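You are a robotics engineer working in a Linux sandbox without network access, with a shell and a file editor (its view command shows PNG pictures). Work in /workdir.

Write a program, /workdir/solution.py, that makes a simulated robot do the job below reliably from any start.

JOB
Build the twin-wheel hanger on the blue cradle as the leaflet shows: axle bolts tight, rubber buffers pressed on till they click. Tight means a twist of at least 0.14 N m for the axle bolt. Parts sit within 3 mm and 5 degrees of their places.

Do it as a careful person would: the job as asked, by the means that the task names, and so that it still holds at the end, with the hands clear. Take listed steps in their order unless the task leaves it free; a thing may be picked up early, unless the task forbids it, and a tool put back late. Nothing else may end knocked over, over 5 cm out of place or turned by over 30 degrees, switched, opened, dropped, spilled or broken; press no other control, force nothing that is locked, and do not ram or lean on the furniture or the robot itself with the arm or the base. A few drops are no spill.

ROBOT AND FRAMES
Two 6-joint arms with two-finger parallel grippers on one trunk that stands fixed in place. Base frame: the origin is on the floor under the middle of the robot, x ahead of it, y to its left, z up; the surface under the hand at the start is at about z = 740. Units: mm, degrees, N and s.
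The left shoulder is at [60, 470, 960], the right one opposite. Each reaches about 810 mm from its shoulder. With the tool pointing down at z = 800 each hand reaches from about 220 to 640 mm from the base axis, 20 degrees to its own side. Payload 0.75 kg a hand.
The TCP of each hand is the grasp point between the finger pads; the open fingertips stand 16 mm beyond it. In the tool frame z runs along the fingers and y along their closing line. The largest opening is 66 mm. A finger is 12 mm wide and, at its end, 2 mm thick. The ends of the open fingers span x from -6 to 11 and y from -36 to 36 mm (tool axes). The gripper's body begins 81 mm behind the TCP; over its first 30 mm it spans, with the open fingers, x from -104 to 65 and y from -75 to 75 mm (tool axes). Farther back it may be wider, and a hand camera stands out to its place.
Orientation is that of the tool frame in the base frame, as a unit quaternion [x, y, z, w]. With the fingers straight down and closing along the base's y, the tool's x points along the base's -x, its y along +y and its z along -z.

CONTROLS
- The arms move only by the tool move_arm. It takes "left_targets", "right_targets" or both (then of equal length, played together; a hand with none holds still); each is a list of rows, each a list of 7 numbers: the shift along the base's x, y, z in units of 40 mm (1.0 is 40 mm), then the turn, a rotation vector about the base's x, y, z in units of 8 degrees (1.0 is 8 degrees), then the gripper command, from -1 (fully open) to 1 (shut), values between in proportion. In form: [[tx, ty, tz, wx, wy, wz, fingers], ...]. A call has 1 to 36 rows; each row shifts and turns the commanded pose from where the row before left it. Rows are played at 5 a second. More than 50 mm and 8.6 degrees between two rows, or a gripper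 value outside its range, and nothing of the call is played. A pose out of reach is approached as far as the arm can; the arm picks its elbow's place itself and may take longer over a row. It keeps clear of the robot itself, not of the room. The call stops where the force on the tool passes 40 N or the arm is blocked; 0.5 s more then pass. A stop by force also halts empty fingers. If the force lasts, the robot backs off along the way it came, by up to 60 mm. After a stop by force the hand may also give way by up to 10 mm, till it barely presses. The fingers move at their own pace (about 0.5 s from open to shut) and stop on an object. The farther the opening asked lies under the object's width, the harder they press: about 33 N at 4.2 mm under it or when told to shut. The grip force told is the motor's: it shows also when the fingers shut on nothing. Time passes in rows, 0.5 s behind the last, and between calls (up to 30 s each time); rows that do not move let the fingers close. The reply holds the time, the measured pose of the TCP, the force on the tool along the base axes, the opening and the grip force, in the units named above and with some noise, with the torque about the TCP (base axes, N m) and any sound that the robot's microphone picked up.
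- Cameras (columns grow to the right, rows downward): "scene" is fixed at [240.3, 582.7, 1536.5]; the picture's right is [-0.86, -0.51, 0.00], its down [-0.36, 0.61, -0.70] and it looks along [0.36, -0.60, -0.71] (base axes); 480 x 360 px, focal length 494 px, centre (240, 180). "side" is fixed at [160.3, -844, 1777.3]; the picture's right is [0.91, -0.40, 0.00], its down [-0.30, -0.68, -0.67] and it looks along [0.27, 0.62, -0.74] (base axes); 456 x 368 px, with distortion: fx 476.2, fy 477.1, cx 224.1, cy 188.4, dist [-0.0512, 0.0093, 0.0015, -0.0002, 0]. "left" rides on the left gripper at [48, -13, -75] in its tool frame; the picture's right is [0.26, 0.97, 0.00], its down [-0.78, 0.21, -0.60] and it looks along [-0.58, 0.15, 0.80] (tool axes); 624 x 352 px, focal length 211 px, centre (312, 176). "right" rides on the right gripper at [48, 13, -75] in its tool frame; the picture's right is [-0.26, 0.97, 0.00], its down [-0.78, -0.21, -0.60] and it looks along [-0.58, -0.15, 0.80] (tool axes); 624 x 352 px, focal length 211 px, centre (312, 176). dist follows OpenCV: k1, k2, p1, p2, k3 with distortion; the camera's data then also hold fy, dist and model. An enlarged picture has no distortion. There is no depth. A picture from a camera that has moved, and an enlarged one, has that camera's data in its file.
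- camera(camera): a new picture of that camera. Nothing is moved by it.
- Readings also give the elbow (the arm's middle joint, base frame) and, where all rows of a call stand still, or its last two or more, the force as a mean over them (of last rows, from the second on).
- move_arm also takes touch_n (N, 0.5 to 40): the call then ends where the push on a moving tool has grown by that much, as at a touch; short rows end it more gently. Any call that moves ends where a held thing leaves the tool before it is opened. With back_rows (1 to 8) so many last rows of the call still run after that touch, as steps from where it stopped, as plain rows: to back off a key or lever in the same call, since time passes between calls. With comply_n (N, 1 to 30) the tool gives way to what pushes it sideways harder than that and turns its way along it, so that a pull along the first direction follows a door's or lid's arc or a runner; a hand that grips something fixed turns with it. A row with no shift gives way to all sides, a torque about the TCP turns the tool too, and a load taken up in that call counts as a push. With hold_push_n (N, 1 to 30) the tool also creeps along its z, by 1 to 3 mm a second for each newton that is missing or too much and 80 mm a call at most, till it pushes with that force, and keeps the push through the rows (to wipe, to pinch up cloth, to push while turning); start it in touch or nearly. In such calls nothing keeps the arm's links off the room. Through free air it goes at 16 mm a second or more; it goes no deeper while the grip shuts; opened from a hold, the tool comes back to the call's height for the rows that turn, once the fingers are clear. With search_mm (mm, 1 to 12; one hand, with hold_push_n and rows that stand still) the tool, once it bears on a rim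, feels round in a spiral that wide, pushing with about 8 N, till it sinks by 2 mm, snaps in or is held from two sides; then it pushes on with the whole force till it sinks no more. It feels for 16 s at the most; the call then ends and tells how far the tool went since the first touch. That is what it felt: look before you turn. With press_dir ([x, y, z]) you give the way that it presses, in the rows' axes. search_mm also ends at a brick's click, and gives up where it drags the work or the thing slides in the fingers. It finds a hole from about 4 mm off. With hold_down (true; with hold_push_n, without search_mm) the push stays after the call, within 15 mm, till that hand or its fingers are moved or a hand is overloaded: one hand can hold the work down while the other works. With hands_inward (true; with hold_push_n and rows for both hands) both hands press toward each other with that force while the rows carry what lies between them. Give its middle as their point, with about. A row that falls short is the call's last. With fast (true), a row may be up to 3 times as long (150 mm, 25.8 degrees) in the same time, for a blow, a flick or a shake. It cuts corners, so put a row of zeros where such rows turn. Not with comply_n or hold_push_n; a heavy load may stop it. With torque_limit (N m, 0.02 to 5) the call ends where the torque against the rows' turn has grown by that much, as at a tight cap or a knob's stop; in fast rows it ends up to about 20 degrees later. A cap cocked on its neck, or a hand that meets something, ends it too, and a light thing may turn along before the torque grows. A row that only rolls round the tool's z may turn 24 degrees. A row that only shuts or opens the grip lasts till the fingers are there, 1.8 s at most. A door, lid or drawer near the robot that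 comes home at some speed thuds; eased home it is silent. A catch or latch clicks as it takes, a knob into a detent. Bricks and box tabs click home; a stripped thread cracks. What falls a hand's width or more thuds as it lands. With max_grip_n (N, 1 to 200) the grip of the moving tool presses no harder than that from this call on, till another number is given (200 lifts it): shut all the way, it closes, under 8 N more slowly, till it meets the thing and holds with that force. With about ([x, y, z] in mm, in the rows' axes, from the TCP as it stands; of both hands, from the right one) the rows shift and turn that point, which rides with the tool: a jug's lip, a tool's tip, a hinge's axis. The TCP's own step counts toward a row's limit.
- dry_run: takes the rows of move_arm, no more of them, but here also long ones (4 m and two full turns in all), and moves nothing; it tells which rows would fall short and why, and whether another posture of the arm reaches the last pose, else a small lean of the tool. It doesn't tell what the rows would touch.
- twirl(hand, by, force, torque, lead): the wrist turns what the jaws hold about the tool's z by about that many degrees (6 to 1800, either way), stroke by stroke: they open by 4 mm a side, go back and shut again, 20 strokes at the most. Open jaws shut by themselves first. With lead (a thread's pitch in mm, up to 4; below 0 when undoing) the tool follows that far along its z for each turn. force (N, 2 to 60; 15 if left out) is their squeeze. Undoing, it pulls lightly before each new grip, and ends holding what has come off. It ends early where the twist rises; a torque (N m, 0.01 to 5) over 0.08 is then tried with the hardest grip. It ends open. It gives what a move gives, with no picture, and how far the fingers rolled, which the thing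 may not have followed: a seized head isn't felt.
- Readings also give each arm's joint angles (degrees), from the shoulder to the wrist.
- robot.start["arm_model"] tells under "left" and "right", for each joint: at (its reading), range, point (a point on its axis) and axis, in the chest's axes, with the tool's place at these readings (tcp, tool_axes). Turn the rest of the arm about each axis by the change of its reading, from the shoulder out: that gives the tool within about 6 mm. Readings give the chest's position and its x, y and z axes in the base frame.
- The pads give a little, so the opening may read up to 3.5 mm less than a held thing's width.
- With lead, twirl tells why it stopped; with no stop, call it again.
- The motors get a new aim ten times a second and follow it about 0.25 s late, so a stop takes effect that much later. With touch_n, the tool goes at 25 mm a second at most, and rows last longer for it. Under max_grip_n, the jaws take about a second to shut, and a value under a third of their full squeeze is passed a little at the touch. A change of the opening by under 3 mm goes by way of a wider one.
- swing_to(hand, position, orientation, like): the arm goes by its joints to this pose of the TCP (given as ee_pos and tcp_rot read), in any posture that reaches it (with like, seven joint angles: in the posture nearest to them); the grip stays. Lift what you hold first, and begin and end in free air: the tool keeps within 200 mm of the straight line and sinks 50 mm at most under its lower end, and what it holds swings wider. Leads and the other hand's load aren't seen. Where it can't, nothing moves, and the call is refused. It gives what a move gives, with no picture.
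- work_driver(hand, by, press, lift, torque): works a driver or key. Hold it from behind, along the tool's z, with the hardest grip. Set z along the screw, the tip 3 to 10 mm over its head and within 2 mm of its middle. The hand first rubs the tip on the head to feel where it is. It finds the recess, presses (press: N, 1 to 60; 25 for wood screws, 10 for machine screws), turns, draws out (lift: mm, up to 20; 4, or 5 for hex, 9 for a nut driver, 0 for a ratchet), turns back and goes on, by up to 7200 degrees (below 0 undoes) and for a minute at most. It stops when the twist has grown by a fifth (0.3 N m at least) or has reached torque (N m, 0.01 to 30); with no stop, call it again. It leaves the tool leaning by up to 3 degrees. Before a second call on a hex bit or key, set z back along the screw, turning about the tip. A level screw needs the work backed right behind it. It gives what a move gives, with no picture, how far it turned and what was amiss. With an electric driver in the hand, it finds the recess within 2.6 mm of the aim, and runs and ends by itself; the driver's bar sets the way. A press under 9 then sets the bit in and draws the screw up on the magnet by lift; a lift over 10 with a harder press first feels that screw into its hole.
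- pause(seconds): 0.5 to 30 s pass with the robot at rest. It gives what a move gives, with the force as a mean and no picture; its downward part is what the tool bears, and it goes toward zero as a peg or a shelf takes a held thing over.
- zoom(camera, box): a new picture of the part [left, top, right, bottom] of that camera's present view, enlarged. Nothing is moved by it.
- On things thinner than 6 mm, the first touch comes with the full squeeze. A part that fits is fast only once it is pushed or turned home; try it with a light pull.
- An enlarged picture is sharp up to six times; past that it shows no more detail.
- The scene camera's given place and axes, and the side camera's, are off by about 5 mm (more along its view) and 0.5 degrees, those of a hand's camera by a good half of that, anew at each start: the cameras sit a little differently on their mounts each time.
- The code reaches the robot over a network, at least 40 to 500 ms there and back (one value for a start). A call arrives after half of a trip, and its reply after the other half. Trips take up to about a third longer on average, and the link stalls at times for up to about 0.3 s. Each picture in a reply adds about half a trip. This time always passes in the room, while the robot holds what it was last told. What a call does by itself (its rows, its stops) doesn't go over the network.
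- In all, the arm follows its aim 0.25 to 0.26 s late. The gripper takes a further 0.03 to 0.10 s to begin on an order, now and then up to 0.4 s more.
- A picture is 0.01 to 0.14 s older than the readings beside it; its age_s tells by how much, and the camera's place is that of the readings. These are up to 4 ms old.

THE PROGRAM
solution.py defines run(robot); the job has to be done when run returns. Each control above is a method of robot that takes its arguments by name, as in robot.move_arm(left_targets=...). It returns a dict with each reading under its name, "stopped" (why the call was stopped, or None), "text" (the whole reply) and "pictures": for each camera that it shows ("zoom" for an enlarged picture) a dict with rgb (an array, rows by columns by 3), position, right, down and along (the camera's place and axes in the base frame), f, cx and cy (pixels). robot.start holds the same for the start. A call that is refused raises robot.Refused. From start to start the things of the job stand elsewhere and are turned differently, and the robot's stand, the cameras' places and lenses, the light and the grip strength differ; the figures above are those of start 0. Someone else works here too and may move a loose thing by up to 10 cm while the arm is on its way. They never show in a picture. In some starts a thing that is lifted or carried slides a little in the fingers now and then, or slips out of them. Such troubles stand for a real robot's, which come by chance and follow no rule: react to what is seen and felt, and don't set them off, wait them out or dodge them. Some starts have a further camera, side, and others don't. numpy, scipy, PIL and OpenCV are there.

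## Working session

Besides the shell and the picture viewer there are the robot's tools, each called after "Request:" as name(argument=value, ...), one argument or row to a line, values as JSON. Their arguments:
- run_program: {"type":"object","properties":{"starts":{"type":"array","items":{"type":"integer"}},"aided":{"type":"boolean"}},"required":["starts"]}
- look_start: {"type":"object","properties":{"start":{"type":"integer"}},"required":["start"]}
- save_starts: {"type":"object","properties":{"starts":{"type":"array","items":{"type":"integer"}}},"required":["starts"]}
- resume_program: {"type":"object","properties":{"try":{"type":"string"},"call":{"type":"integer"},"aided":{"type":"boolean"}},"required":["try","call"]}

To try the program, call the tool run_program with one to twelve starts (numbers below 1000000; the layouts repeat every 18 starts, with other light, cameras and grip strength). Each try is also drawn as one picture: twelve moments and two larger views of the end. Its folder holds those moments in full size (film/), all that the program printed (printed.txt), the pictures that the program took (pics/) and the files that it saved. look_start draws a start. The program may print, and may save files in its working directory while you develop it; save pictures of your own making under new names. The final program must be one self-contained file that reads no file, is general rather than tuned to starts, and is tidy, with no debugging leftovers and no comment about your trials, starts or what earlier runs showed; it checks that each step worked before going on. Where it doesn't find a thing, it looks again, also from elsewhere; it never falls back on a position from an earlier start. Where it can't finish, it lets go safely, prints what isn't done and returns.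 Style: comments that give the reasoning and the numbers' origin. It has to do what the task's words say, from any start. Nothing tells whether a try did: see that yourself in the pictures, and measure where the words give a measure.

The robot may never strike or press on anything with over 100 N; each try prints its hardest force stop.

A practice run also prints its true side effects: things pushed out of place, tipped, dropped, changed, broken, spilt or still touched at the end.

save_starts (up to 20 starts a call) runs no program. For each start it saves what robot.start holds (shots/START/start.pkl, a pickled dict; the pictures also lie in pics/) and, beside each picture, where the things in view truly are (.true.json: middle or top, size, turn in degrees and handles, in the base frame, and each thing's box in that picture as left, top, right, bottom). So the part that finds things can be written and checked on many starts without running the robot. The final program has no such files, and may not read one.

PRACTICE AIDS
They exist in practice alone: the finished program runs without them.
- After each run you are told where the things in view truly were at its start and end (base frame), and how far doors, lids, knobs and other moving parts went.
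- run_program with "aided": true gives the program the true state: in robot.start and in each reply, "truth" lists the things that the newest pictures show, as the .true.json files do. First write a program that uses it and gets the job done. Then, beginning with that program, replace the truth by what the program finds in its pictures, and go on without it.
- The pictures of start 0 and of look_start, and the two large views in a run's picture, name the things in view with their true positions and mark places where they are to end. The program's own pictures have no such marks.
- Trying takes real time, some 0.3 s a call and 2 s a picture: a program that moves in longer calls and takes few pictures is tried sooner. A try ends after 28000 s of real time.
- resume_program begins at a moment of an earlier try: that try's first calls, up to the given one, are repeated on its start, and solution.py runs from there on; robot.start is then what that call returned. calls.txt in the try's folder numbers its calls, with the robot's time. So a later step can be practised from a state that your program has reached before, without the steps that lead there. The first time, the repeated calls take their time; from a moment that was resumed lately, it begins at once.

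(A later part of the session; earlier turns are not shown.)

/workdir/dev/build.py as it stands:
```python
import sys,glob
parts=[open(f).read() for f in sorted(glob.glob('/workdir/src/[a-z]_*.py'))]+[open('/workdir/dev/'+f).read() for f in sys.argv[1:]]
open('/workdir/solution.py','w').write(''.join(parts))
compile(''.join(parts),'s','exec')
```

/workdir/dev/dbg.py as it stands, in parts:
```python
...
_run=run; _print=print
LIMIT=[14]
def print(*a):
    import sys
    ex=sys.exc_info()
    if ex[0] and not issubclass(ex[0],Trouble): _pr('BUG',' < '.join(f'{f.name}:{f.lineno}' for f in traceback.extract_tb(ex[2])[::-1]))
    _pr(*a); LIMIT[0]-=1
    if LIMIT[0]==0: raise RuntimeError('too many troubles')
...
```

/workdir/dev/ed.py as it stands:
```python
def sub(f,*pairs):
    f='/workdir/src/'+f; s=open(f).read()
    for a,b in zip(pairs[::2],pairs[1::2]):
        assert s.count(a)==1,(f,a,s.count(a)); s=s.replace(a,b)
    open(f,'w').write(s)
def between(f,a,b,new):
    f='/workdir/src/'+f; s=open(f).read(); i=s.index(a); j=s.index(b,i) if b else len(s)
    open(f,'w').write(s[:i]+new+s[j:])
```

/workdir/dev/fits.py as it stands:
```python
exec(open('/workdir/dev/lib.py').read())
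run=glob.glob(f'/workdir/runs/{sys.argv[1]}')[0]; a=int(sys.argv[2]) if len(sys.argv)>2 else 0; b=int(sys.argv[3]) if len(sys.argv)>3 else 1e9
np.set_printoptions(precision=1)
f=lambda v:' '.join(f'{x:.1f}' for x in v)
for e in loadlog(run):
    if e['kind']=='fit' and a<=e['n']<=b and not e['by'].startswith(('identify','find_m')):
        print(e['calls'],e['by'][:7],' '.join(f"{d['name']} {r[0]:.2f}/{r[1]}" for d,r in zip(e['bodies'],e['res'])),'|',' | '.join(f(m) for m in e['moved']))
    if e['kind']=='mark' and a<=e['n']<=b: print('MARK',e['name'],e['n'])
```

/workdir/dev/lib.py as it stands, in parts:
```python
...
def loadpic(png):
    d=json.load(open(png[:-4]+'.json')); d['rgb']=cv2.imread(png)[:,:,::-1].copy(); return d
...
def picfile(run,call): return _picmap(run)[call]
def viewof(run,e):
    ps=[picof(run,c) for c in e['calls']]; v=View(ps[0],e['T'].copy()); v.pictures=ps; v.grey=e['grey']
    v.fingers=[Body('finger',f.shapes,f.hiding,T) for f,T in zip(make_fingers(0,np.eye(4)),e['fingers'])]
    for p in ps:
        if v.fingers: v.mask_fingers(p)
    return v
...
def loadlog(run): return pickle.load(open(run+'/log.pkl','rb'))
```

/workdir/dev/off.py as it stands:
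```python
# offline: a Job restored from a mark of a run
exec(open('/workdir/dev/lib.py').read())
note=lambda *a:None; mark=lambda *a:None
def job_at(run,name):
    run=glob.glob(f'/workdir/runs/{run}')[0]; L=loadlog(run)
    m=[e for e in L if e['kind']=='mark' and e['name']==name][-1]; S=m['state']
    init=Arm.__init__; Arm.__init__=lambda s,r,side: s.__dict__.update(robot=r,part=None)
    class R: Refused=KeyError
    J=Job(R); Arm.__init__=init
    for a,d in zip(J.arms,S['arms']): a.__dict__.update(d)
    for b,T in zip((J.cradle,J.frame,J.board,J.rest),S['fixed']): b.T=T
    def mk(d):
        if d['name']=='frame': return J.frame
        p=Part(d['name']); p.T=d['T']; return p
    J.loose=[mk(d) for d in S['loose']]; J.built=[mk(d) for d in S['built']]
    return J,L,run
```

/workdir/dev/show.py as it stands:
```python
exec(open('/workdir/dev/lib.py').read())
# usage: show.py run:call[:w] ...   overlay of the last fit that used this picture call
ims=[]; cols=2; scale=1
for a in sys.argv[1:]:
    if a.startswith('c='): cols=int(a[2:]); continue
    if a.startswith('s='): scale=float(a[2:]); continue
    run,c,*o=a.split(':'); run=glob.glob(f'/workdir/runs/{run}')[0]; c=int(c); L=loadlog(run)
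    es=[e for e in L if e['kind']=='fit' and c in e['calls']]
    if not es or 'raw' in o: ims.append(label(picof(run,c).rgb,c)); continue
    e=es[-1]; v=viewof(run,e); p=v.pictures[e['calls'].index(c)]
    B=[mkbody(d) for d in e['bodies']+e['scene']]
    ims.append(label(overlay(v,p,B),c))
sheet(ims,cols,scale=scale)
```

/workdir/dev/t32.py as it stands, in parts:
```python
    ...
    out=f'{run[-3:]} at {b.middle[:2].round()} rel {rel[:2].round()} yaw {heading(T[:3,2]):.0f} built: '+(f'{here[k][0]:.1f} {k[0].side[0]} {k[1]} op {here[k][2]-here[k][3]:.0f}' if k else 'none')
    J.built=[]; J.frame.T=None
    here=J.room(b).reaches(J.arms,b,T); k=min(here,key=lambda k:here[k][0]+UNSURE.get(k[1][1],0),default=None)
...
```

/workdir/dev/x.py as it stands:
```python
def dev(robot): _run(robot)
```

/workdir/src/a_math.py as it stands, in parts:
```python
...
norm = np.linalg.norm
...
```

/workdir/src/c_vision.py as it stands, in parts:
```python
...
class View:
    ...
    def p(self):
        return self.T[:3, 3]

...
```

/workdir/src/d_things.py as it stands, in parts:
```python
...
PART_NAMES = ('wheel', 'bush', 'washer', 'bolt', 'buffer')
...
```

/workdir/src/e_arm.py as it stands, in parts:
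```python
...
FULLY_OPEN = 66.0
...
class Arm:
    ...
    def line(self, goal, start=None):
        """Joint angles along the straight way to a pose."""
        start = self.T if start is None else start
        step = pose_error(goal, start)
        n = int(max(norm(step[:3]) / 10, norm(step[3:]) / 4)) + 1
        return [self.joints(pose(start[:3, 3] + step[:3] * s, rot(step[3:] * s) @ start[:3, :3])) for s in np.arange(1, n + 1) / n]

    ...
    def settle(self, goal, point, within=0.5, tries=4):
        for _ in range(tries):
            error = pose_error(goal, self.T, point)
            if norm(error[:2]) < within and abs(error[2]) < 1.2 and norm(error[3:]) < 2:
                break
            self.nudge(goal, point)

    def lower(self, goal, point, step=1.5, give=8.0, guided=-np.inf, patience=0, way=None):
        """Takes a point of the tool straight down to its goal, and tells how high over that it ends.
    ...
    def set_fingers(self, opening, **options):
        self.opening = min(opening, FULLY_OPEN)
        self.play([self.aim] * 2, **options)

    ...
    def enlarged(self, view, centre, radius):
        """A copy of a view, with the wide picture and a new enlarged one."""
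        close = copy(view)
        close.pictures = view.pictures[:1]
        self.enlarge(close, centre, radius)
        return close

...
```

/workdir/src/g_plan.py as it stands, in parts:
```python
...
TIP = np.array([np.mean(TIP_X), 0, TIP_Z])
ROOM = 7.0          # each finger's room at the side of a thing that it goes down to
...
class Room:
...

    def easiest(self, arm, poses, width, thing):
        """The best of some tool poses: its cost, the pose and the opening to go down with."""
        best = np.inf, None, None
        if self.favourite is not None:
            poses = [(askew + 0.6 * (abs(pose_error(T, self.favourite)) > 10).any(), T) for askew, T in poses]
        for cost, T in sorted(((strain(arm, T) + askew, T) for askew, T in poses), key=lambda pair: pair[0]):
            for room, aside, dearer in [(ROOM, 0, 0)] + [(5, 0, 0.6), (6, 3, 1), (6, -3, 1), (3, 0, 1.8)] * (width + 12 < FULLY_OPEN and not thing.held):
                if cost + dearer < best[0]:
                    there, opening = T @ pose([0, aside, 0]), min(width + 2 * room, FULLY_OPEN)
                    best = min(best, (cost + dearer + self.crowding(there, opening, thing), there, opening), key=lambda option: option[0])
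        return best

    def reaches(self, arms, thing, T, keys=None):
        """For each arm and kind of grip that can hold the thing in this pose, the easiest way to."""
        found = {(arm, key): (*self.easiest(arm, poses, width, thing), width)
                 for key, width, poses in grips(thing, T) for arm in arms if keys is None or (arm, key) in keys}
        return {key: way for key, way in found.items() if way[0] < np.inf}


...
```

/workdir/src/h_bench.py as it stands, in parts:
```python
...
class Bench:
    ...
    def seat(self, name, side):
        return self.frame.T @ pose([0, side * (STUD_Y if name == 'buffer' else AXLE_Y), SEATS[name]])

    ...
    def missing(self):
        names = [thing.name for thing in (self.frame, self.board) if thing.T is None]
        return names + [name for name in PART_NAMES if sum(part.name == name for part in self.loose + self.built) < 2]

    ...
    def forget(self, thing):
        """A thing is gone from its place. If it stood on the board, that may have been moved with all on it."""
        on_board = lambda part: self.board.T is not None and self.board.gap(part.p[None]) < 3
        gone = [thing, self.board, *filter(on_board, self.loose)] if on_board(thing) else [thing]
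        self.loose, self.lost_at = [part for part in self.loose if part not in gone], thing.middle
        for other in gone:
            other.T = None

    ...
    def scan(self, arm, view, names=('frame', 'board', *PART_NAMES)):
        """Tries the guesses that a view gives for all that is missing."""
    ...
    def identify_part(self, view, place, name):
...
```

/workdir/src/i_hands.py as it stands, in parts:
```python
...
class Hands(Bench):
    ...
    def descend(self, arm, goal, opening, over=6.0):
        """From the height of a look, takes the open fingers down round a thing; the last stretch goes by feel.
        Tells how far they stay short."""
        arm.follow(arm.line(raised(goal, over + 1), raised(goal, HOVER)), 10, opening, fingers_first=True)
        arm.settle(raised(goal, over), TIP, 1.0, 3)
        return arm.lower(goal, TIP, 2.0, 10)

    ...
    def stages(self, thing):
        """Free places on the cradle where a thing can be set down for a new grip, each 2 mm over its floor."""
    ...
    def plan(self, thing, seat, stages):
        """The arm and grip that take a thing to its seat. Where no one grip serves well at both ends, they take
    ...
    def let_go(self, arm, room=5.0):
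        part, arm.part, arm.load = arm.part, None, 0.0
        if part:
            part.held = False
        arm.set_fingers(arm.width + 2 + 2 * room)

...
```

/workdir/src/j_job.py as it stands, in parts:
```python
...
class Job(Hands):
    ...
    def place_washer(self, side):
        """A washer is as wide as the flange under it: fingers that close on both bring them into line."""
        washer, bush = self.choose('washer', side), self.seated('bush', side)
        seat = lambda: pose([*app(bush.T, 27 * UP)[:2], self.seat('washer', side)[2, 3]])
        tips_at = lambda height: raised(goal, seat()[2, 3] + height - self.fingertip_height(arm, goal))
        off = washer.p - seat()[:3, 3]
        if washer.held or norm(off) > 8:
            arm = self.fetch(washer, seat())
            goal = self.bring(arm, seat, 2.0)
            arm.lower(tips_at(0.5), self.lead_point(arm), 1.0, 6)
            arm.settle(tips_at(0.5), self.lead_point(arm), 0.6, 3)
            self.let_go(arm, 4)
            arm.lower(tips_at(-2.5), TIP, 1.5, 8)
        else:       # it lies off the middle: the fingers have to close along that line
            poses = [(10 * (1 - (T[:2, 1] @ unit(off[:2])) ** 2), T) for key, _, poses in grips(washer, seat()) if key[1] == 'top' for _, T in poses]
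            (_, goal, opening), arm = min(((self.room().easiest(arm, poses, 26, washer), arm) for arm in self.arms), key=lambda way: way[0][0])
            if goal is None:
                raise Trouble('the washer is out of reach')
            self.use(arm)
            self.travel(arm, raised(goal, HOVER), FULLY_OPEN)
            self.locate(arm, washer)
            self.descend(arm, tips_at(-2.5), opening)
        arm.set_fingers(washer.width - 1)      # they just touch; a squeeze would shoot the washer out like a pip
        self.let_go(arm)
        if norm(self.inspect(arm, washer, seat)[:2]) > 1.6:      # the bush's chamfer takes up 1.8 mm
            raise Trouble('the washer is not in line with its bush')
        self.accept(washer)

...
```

View /workdir/dev/m.png

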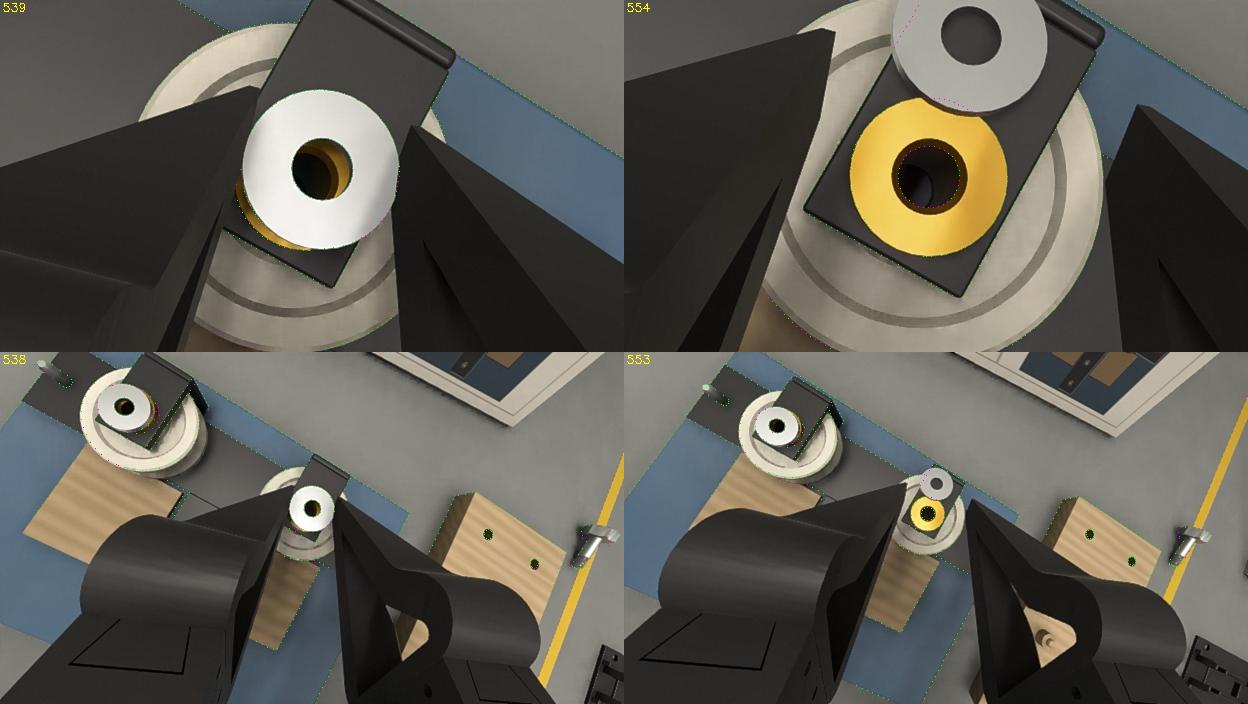

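```bash
cd /workdir && python3 - <<'E'
exec(open('/workdir/dev/ed.py').read())
sub('j_job.py','''"""A washer is as wide as the flange under it: fingers that close on both bring them into line."""''','''"""A washer is as wide as the flange under it: if it lands askew, fingers that close on both bring them into line."""''',
"""            self.let_go(arm, 4)
            arm.lower(tips_at(-2.5), TIP, 1.5, 8)
        else:       # it lies off the middle: the fingers have to close along that line
""","""        else:       # the fingers have to close along the line on which it is off
""","""            self.descend(arm, tips_at(-2.5), opening)
        arm.set_fingers(washer.width - 1)      # they just touch; a squeeze would shoot the washer out like a pip
""","""            self.descend(arm, tips_at(-2.5), opening)
            arm.settle(tips_at(-2.5), TIP, 1.0)
            arm.set_fingers(washer.width - 0.5)      # they just touch; a squeeze would shoot the washer out like a pip
""","[:2]) > 1.6:      # the bush's chamfer takes up 1.8 mm","[:2]) > 1.8:      # so much the bush's chamfer takes up")
E
python3 dev/fits.py '035*242' 1004 1030;  python3 dev/show.py '035*242:1007' '035*242:1010' '035*242:1019' '035*242:1022' c=2
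```

```text
[1003, 1004] sight cradle 0.94/178 frame 0.82/449 | -1.3 0.6 0.5 -0.4 -0.0 -0.1 | 0.9 -0.2 0.0 0.0 -0.0 -1.2
[1003, 1004] find_st bolt 0.58/177 | -0.5 -0.1 -0.5 -0.1 -0.3 14.4 | 0.1 0.0 0.0 0.0 -0.0 -0.0
[1003, 1004] find_st bolt 0.57/177 | -0.5 -0.1 -0.5 -0.0 -0.3 -5.6 | 0.1 0.0 0.0 0.0 -0.0 0.0
[1003, 1004] find_st bolt 0.42/139 | -0.1 0.1 -0.7 -0.2 0.2 5.4 | 0.0 -0.0 0.0 0.0 -0.0 -0.0
[1003, 1004] find_st bolt 0.59/177 | -0.5 -0.1 -3.1 -0.0 -0.6 14.3 | 0.1 0.0 0.2 0.0 -0.0 -0.0
[1003, 1004] find_st bolt 0.59/177 | -0.5 -0.2 -3.2 -0.1 -0.6 -5.5 | 0.1 0.0 0.2 0.0 -0.0 -0.0
[1003, 1004] find_st bolt 0.34/154 | -1.2 -1.0 -1.4 1.2 -1.0 4.5 | 0.2 0.2 0.1 0.0 -0.0 0.0
MARK tighten the right bolt 1004
[1006, 1007] sight cradle 1.00/54 frame 1.00/8 | -0.2 -0.6 -0.5 -0.2 0.1 0.0 | -0.0 -0.0 -0.0 0.0 0.0 -0.1
[1006, 1007] locate buffer 0.00/80 | 0.2 -0.1 0.0 0.0 0.0 -0.0 | -0.0 0.0 -0.0 0.0 0.0 -0.0
[1006, 1007] locate buffer 0.00/79 | 0.6 -1.0 0.0 0.0 0.0 -0.0 | -0.0 0.0 -0.0 0.0 0.0 -0.0
[1009, 1010] sight cradle 1.00/57 frame 0.75/12 | -0.2 -0.3 -0.4 -0.1 0.1 0.1 | -0.0 -0.0 -0.0 0.0 -0.0 -0.0
[1009, 1010] locate buffer 0.00/71 | -0.4 0.1 -0.0 -0.0 -0.0 0.0 | 0.0 -0.0 0.0 -0.0 -0.0 0.0
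[1009, 1010] locate buffer 0.10/84 | 2.2 10.8 0.6 -0.4 0.1 -0.0 | -0.0 -0.1 0.0 -0.0 -0.0 -0.0
[1017] orient cradle 0.99/73 | -0.5 -0.1 0.1 -0.0 0.1 0.0
[1017, 1019] best_po buffer 1.00/30 | -1.4 1.4 -0.2 0.0 -0.0 -0.0
[1017, 1019] best_po buffer 0.36/72 | -1.4 -0.1 -0.2 -0.0 -0.0 -15.6
[1017, 1019] best_po buffer 0.34/82 | 1.3 -2.6 0.1 -0.0 0.0 2.1
[1017, 1019] best_po buffer 0.75/36 | -1.7 0.6 -0.1 -0.1 0.0 3.0
[1017, 1019] best_po buffer 0.53/57 | -1.7 0.7 -0.2 -0.1 0.0 -25.4
[1017, 1019] best_po buffer 0.47/51 | -1.3 3.3 -0.3 -0.0 -0.0 24.8
[1017, 1019] best_po buffer 0.53/51 | -2.6 0.4 -0.4 -0.0 -0.0 5.3
[1017, 1019] best_po buffer 0.52/50 | -2.7 0.4 -0.3 -0.0 -0.0 -19.2
[1017, 1019] best_po buffer 0.41/61 | -1.5 2.8 -0.2 -0.0 0.0 17.7
[1017, 1019] best_po buffer 0.44/34 | 1.1 -1.4 0.1 -0.0 0.0 -1.4
[1017, 1019] best_po buffer 0.49/57 | -1.6 2.3 -0.2 0.1 -0.0 -26.8
[1017, 1019] best_po buffer 0.37/73 | -0.1 2.6 -0.1 0.0 0.0 19.9
[1017, 1019] best_po buffer 0.34/73 | -1.6 1.0 -0.2 0.0 0.0 -0.2
[1017, 1019] best_po buffer 0.66/77 | -1.4 1.5 -1.2 -0.1 -0.3 0.1
[1017, 1019] best_po buffer 0.68/50 | 0.7 0.2 -1.4 -4.1 -8.1 0.3
[1017, 1019] best_po buffer 0.98/49 | 1.5 -0.7 -2.5 6.6 15.0 -2.4
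[1021, 1022] sight cradle 1.00/17 frame 0.88/25 | -0.7 -0.0 -0.4 -0.1 0.2 0.1 | 0.1 -0.1 -0.0 0.0 0.0 0.1
[1021, 1022] locate buffer 0.40/100 | -0.7 -0.5 0.0 0.0 0.0 5.1 | 0.1 0.1 -0.2 0.0 -0.0 -0.0
[1021, 1022] locate buffer 0.19/99 | 5.2 1.0 1.1 0.4 -0.1 5.8 | -0.2 -0.0 -0.1 -0.0 0.0 -0.0
[1021, 1022] best_po buffer 1.00/93 | 0.4 -0.0 1.7 0.0 -0.3 -0.0
[1029, 1030] sight cradle 1.00/54 frame 0.95/37 | -0.5 -0.6 -0.3 -0.3 0.0 0.1 | 0.0 -0.0 -0.0 0.0 0.0 -0.1
[1029, 1030] locate buffer 1.00/77 | -0.6 -0.1 0.1 -0.0 -0.0 -0.0 | 0.0 -0.0 -0.1 0.0 -0.0 0.0
```

View /workdir/dev/m.png

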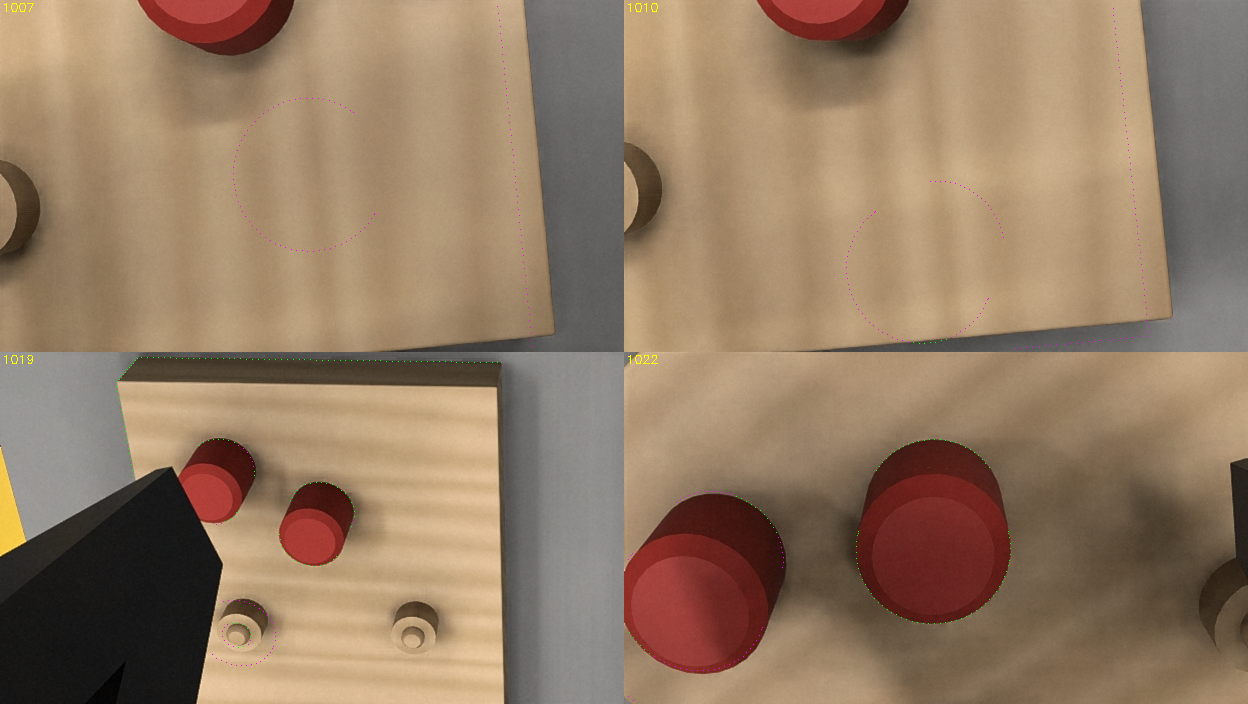

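```bash
cd /workdir && sed -n 1,110p src/c_vision.py
```

```text
# ----------------------------------------------------------------------------------------------
# Pictures, and fitting the outlines of known shapes to the edges in them
# ----------------------------------------------------------------------------------------------

def tones(rgb):
    """Log brightness and two log colour ratios: their steps don't change with light or colour cast."""
    r, g, b = np.moveaxis(np.log(np.asarray(rgb, np.float32) + 14), -1, 0)
    return np.stack([(r + 2 * g + b) / 4, 1.4 * (r - b), 1.4 * (r + b - 2 * g)], -1)


def contrast_table():
    """For each inner and outer material the direction of the step across their edge; 0 if unknown."""
    t = tones(list(COLOURS.values())) * [0.5, 1, 1]
    table = unit(t[None] - t[:, None])
    steel = MATERIAL['steel']
    for other, name in enumerate(COLOURS):
        if name in ('blue', 'wood', 'brass', 'red'):
            table[steel, other, 0] = table[other, steel, 0] = 0
        elif name not in ('black', 'hole'):       # bright steel mirrors both light and dark
            table[steel, other] = table[other, steel] = 0
    return unit(table)


CONTRAST = contrast_table()
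FAINT, CLEAR = 0.012, 0.05      # edge strengths (log units a pixel): above the grain, and beyond doubt


class Picture:
    def __init__(self, data):
        self.rgb = np.ascontiguousarray(data['rgb'])
        self.f, self.centre = data['f'], np.array([data['cx'], data['cy']])
        self.size = np.array(self.rgb.shape[1::-1])
        u, _, vt = np.linalg.svd(np.array([data['right'], data['down'], data['along']], float).T)
        self.read = pose(data['position'], u @ vt)      # the camera's pose as the motors tell it
        self.tones = tones(cv2.GaussianBlur(self.rgb.astype(np.float32), (0, 0), 0.7))
        self.blocked = np.zeros(self.rgb.shape[:2], np.uint8)

    def project(self, X):
        return X[..., :2] / np.maximum(X[..., 2:], 1e-3) * self.f + self.centre

    def rays(self, uv):
        n = (np.asarray(uv, float) - self.centre) / self.f
        return unit(np.concatenate([n, np.ones_like(n[..., :1])], -1))

    def sample(self, image, uv):
        uv = (uv - 0.5).astype(np.float32)
        return cv2.remap(image, uv[..., 0], uv[..., 1], cv2.INTER_LINEAR, borderMode=cv2.BORDER_REPLICATE)

    def shows(self, uv, margin=3, over_fingers=False):
        inside = ((uv > margin) & (uv < self.size - margin)).all(-1)
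        col, row = np.moveaxis(np.clip(uv, 0, self.size - 1).astype(int), -1, 0)
        return inside & (over_fingers | (self.blocked[row, col] == 0))


class View:
    """Pictures that one camera took at rest. T is the best guess of that camera's true pose."""

    def __init__(self, picture, T):
        self.pictures, self.T, self.read = [picture], T, picture.read
        self.fingers = []       # posed in the camera's frame

    @property
    def p(self):
        return self.T[:3, 3]

    def camera(self, picture):
        return self.T @ inv(self.read) @ picture.read

    def mask_fingers(self, picture):
        step = 4
        uv = np.stack(np.meshgrid(*[np.arange(step / 2, n, step) for n in picture.size]), -1)
        depth, _ = cast(self.fingers, np.zeros(3), picture.rays(uv.reshape(-1, 2)))
        mask = cv2.resize(np.isfinite(depth).reshape(uv.shape[:2]).astype(np.uint8), picture.rgb.shape[1::-1],
                          interpolation=cv2.INTER_NEAREST)
        picture.blocked = cv2.dilate(mask, np.ones((2 * step + 1, 2 * step + 1), np.uint8))

    def project(self, X, picture=None):
        picture = picture or self.pictures[0]
        return picture.project(app(inv(self.camera(picture)), X))

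    def shows(self, X):
        return self.pictures[0].shows(self.project(X)) & (app(inv(self.T), X)[..., 2] > 0)


class Edges:
    """The visible outline points of one body in one picture."""

    def __init__(self, view, picture, body, scene, spacing=5.0):
        self.view, self.picture, self.body = view, picture, body
        C = view.camera(picture)
        eye = C[:3, 3]
        X, D, index = body.outline(eye, float(np.clip(spacing * norm(body.p - eye) / picture.f, 0.5, 6)))
        Xc = app(inv(C), X)
        uv = picture.project(Xc)
        keep = (Xc[:, 2] > 15) & picture.shows(uv, 3, body.held)
        X, D, Xc, uv, index = X[keep], D[keep], Xc[keep], uv[keep], index[keep]
        run = unit(picture.project(Xc + 0.1 * D @ C[:3, :3]) - uv)
        normal = np.c_[-run[:, 1], run[:, 0]]
        # A ray just inside and one just outside the edge tell if it is hidden, and what lies behind it.
        distance = norm(Xc, axis=1)
        side = normal * (0.15 * picture.f / distance)[:, None]
        fingers = [Body(f.name, f.shapes, f.hiding, view.T @ f.T) for f in view.fingers if body.held]
        depth, material = cast([body] + [b for b in scene if b is not body] + fingers, eye,
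                               picture.rays(np.r_[uv - side, uv + side]) @ C[:3, :3].T)
        (inside, outside), (inner, outer) = depth.reshape(2, -1), material.reshape(2, -1)
        own = np.array([s.material for s in body.shapes])[index]
        creases = np.array([getattr(s, 'creases', False) for s in body.shapes])[index]
        keep = (np.minimum(inside, outside) > distance - 1.5) & (inner == own) & ((outer != own) | creases)
```

```bash
cd /workdir && cat > dev/t33.py <<'E'
# offline: every search branch, with a stand-in zoom
exec(open('/workdir/dev/off.py').read())
import traceback
note=lambda *a:print('   ',*a) if a[0]=='identify' and a[3]>.5 else None
class Fake:
    def zoom(s,camera,box):
        d=dict(s.d); x0,y0,x1,y1=box; H,W=d['rgb'].shape[:2]; k=W/(x1-x0)
        M=np.array([[k,0,-k*x0+(k-1)/2],[0,k,-k*y0+(k-1)/2]])
        d['rgb']=cv2.warpAffine(d['rgb'],M,(W,H),flags=cv2.INTER_CUBIC); d['f']*=k; d['cx']=(d['cx']-x0)*k; d['cy']=(d['cy']-y0)*k
        return dict(pictures=dict(zoom=d))
for run,markname,by,after in [('035*240','put the frame on its pins','orient',192),('035*235','put the frame on its pins','sight',130),('035*242','tighten the right bolt','orient',1010),('035*248','lay on the left washer','sight',552)]:
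    for name in ('wheel','bush','washer','bolt','buffer','board','frame'):
        J,L,r=job_at(run,markname); e=[e for e in L if e['kind']=='fit' and e['by']==by and e['n']>after][0]
        v=viewof(r,e); v.pictures=v.pictures[:1]; arm=J.arms[0]; arm.robot=Fake(); arm.robot.d=loadpic(picfile(r,e['calls'][0]))
        things=[p for p in J.known if p.name==name and p not in J.built[1:]]
        if not things: continue
        t=min(things,key=lambda p:norm(p.p-v.p)); 
        if name=='frame': J.built=[]
        J.forget(t); t0=time.time()
        try: J.scan(arm,v,[name]); print(run,name,'missing' if name in J.missing() else 'found',round(time.time()-t0),flush=True)
        except Exception: print(run,name,traceback.format_exc()[-400:])
E
time python3 dev/t33.py
```

```text
    identify wheel [ 398. -150.  756.] 0.82 [ 397.96 -149.92  748.06] 0
035*240 wheel found 1
035*240 bush missing 0
035*240 washer missing 0
    identify bolt [662. -96. 748.] 0.71 [ 666.62 -100.99  747.17] 80
035*240 bolt missing 6
035*240 buffer missing 0
035*240 board missing 1
035*240 frame found 2
035*235 bush missing 0
035*235 washer missing 0
035*235 bolt missing 3
035*235 buffer missing 0
035*235 board missing 0
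035*235 frame missing 1
035*242 buffer missing 0
035*242 board found 1
035*242 frame missing 1
035*248 washer missing 0
    identify bolt [ 622.44 -125.95  770.86] 0.94 [ 641.57 -161.15  747.56] 80
035*248 bolt found 3
035*248 buffer missing 0
035*248 board missing 0
035*248 frame missing 1
real	0m21.696s
user	0m27.913s
sys	0m0.148s
```

```bash
cd /workdir && cat > dev/t34.py <<'E'
# offline fuzz: searches for lost things in random views
exec(open('/workdir/dev/t33.py').read().split('for run,markname')[0])
note=lambda *a:None
rng=np.random.default_rng(int(sys.argv[1])); t00=time.time(); n=0; bad={}
runs=[r.split('/')[-1] for r in glob.glob('/workdir/runs/03[45]*')]
while time.time()-t00<float(sys.argv[2]):
    run=rng.choice(runs); L=loadlog('/workdir/runs/'+run); ms=[e for e in L if e['kind']=='mark']; m=ms[rng.integers(len(ms))]
    J,L,r=job_at(run,m['name']); es=[e for e in L if e['kind']=='fit' and e['by'] in('orient','sight') and e['n']>=m['n']-5][:4]
    if not es: continue
    e=es[rng.integers(len(es))]; v=viewof(r,e); v.pictures=v.pictures[:1]; arm=J.arms[0]; arm.robot=Fake(); arm.robot.d=loadpic(picfile(r,e['calls'][0]))
    name=rng.choice(['wheel','bush','washer','bolt','buffer','board','frame']); things=[p for p in J.known if p.name==name and p not in J.built]
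    if not things: continue
    t=things[rng.integers(len(things))]; B=J.board.T; J.forget(t)
    if name!='board' and rng.random()<.8: J.board.T=B
    if rng.random()<.6: J.lost_at=np.array([*rng.uniform([250,-400],[750,400]),rng.uniform(745,850)])
    try:
        J.scan(arm,v,[name]); n+=1
        if name in PART_NAMES:
            place=np.array([*rng.uniform([250,-400],[750,400]),756]); J.identify_part(arm.enlarged(v,place,45),place,name)
            for p in J.loose:
                if p.name==name and p.fallen and J.frame.T is not None and J.built and rng.random()<.3: J.plan(p,J.seat(name,1),J.stages(p))
    except Exception:
        k=traceback.format_exc()[-330:]
        if k not in bad: print(run,name,k,flush=True)
        bad[k]=bad.get(k,0)+1
print(n,'ok',list(bad.values()))
E
(python3 dev/t34.py 1 200 > /tmp/f1.txt 2>&1 &) ; python3 dev/t34.py 2 200; sleep 15; cat /tmp/f1.txt
```

```text
72 ok []
87 ok []
```

```bash
cd /workdir && python3 - <<'E'
exec(open('/workdir/dev/ed.py').read())
sub('g_plan.py',"""    def easiest(self, arm, poses, width, thing):
        \"\"\"The best of some tool poses: its cost, the pose and the opening to go down with.\"\"\"
        best = np.inf, None, None
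""","""    def easiest(self, arm, poses, width, thing, picking=False):
        \"\"\"The best of some tool poses: its cost, the pose and the opening to go down with. Where one finger
        lacks room to pick a thing up, the other can still have more.\"\"\"
        best, fits = (np.inf, None, None), [(ROOM, 0, 0), (3, 0, 1.5)] + [(5, 0, 0.5), (6, 3, 0.9), (6, -3, 0.9)] * (picking and width < 30)
""","""            for room, aside, dearer in [(ROOM, 0, 0)] + [(5, 0, 0.6), (6, 3, 1), (6, -3, 1), (3, 0, 1.8)] * (width + 12 < FULLY_OPEN and not thing.held):
""","""            for room, aside, dearer in fits:
""","(*self.easiest(arm, poses, width, thing), width)","(*self.easiest(arm, poses, width, thing, T is thing.T), width)")
E
sed -i 's/^    J.built=\[\]; J.frame.T=None/    t=time.time(); c=J.plan(b,raised(J.seat("bolt",1),17.5),J.stages(b)); out+=f" plan {c[0]:.0f} {c[2]} {time.time()-t:.0f}s"; print(out,flush=True); continue/' dev/t32.py; time python3 dev/t32.py
```

```text
33 66
246 at [582.  -9.] rel [ 103. -111.] yaw 78 built: 14.1 l (-90, 'pinch') op 10 plan 26 (-90, 'pinch') 3s
244 at [ 725. -170.] rel [ 183. -239.] yaw -101 built: 8.2 r (-90, 'pinch') op 14 plan 21 (-90, 'pinch') 2s
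242 at [599. -15.] rel [111.  12.] yaw -120 built: 12.5 l (-90, 'pinch') op 10 plan 24 (-90, 'pinch') 3s
230 at [693.  21.] rel [ 208. -126.] yaw 110 built: none plan inf None 2s
222 at [707.  16.] rel [177.  25.] yaw 104 built: none plan inf None 2s
222 at [ 666. -100.] rel [136. -91.] yaw -119 built: 10.0 r (-40, 'top') op 14 plan 21 (-45, 'top') 2s
218 at [682.  37.] rel [188. -62.] yaw -109 built: none plan inf None 2s
208 at [ 723. -170.] rel [ 181. -239.] yaw -106 built: 8.5 r (-90, 'pinch') op 14 plan 21 (-90, 'pinch') 2s
190 at [ 720. -173.] rel [ 181. -239.] yaw -105 built: 7.8 r (-90, 'pinch') op 14 plan 20 (-90, 'pinch') 2s
152 at [590. -24.] rel [111.  12.] yaw -118 built: 13.0 l (-90, 'pinch') op 14 plan 25 (-90, 'pinch') 3s
132 at [ 666. -101.] rel [136. -92.] yaw -122 built: 8.7 r (-40, 'top') op 14 plan 20 (-45, 'top') 2s
116 at [598. -14.] rel [110.  13.] yaw -121 built: 12.0 l (-90, 'pinch') op 12 plan 24 (-90, 'pinch') 3s
real	2m26.678s
user	2m26.520s
sys	0m0.236s
```

```bash
cd /workdir && sed -i 's/^LIMIT=\[14\]/LIMIT=[22]/' dev/dbg.py && python3 dev/build.py && python3 dev/lint.py | grep -v "^unused [a-z_0-9]* in\|undefined note"; python3 dev/build.py dbg.py x.py
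```

```text
undefined mark in attempt 2364
unused globals []
unused methods ['moved']
unused attrs []
```

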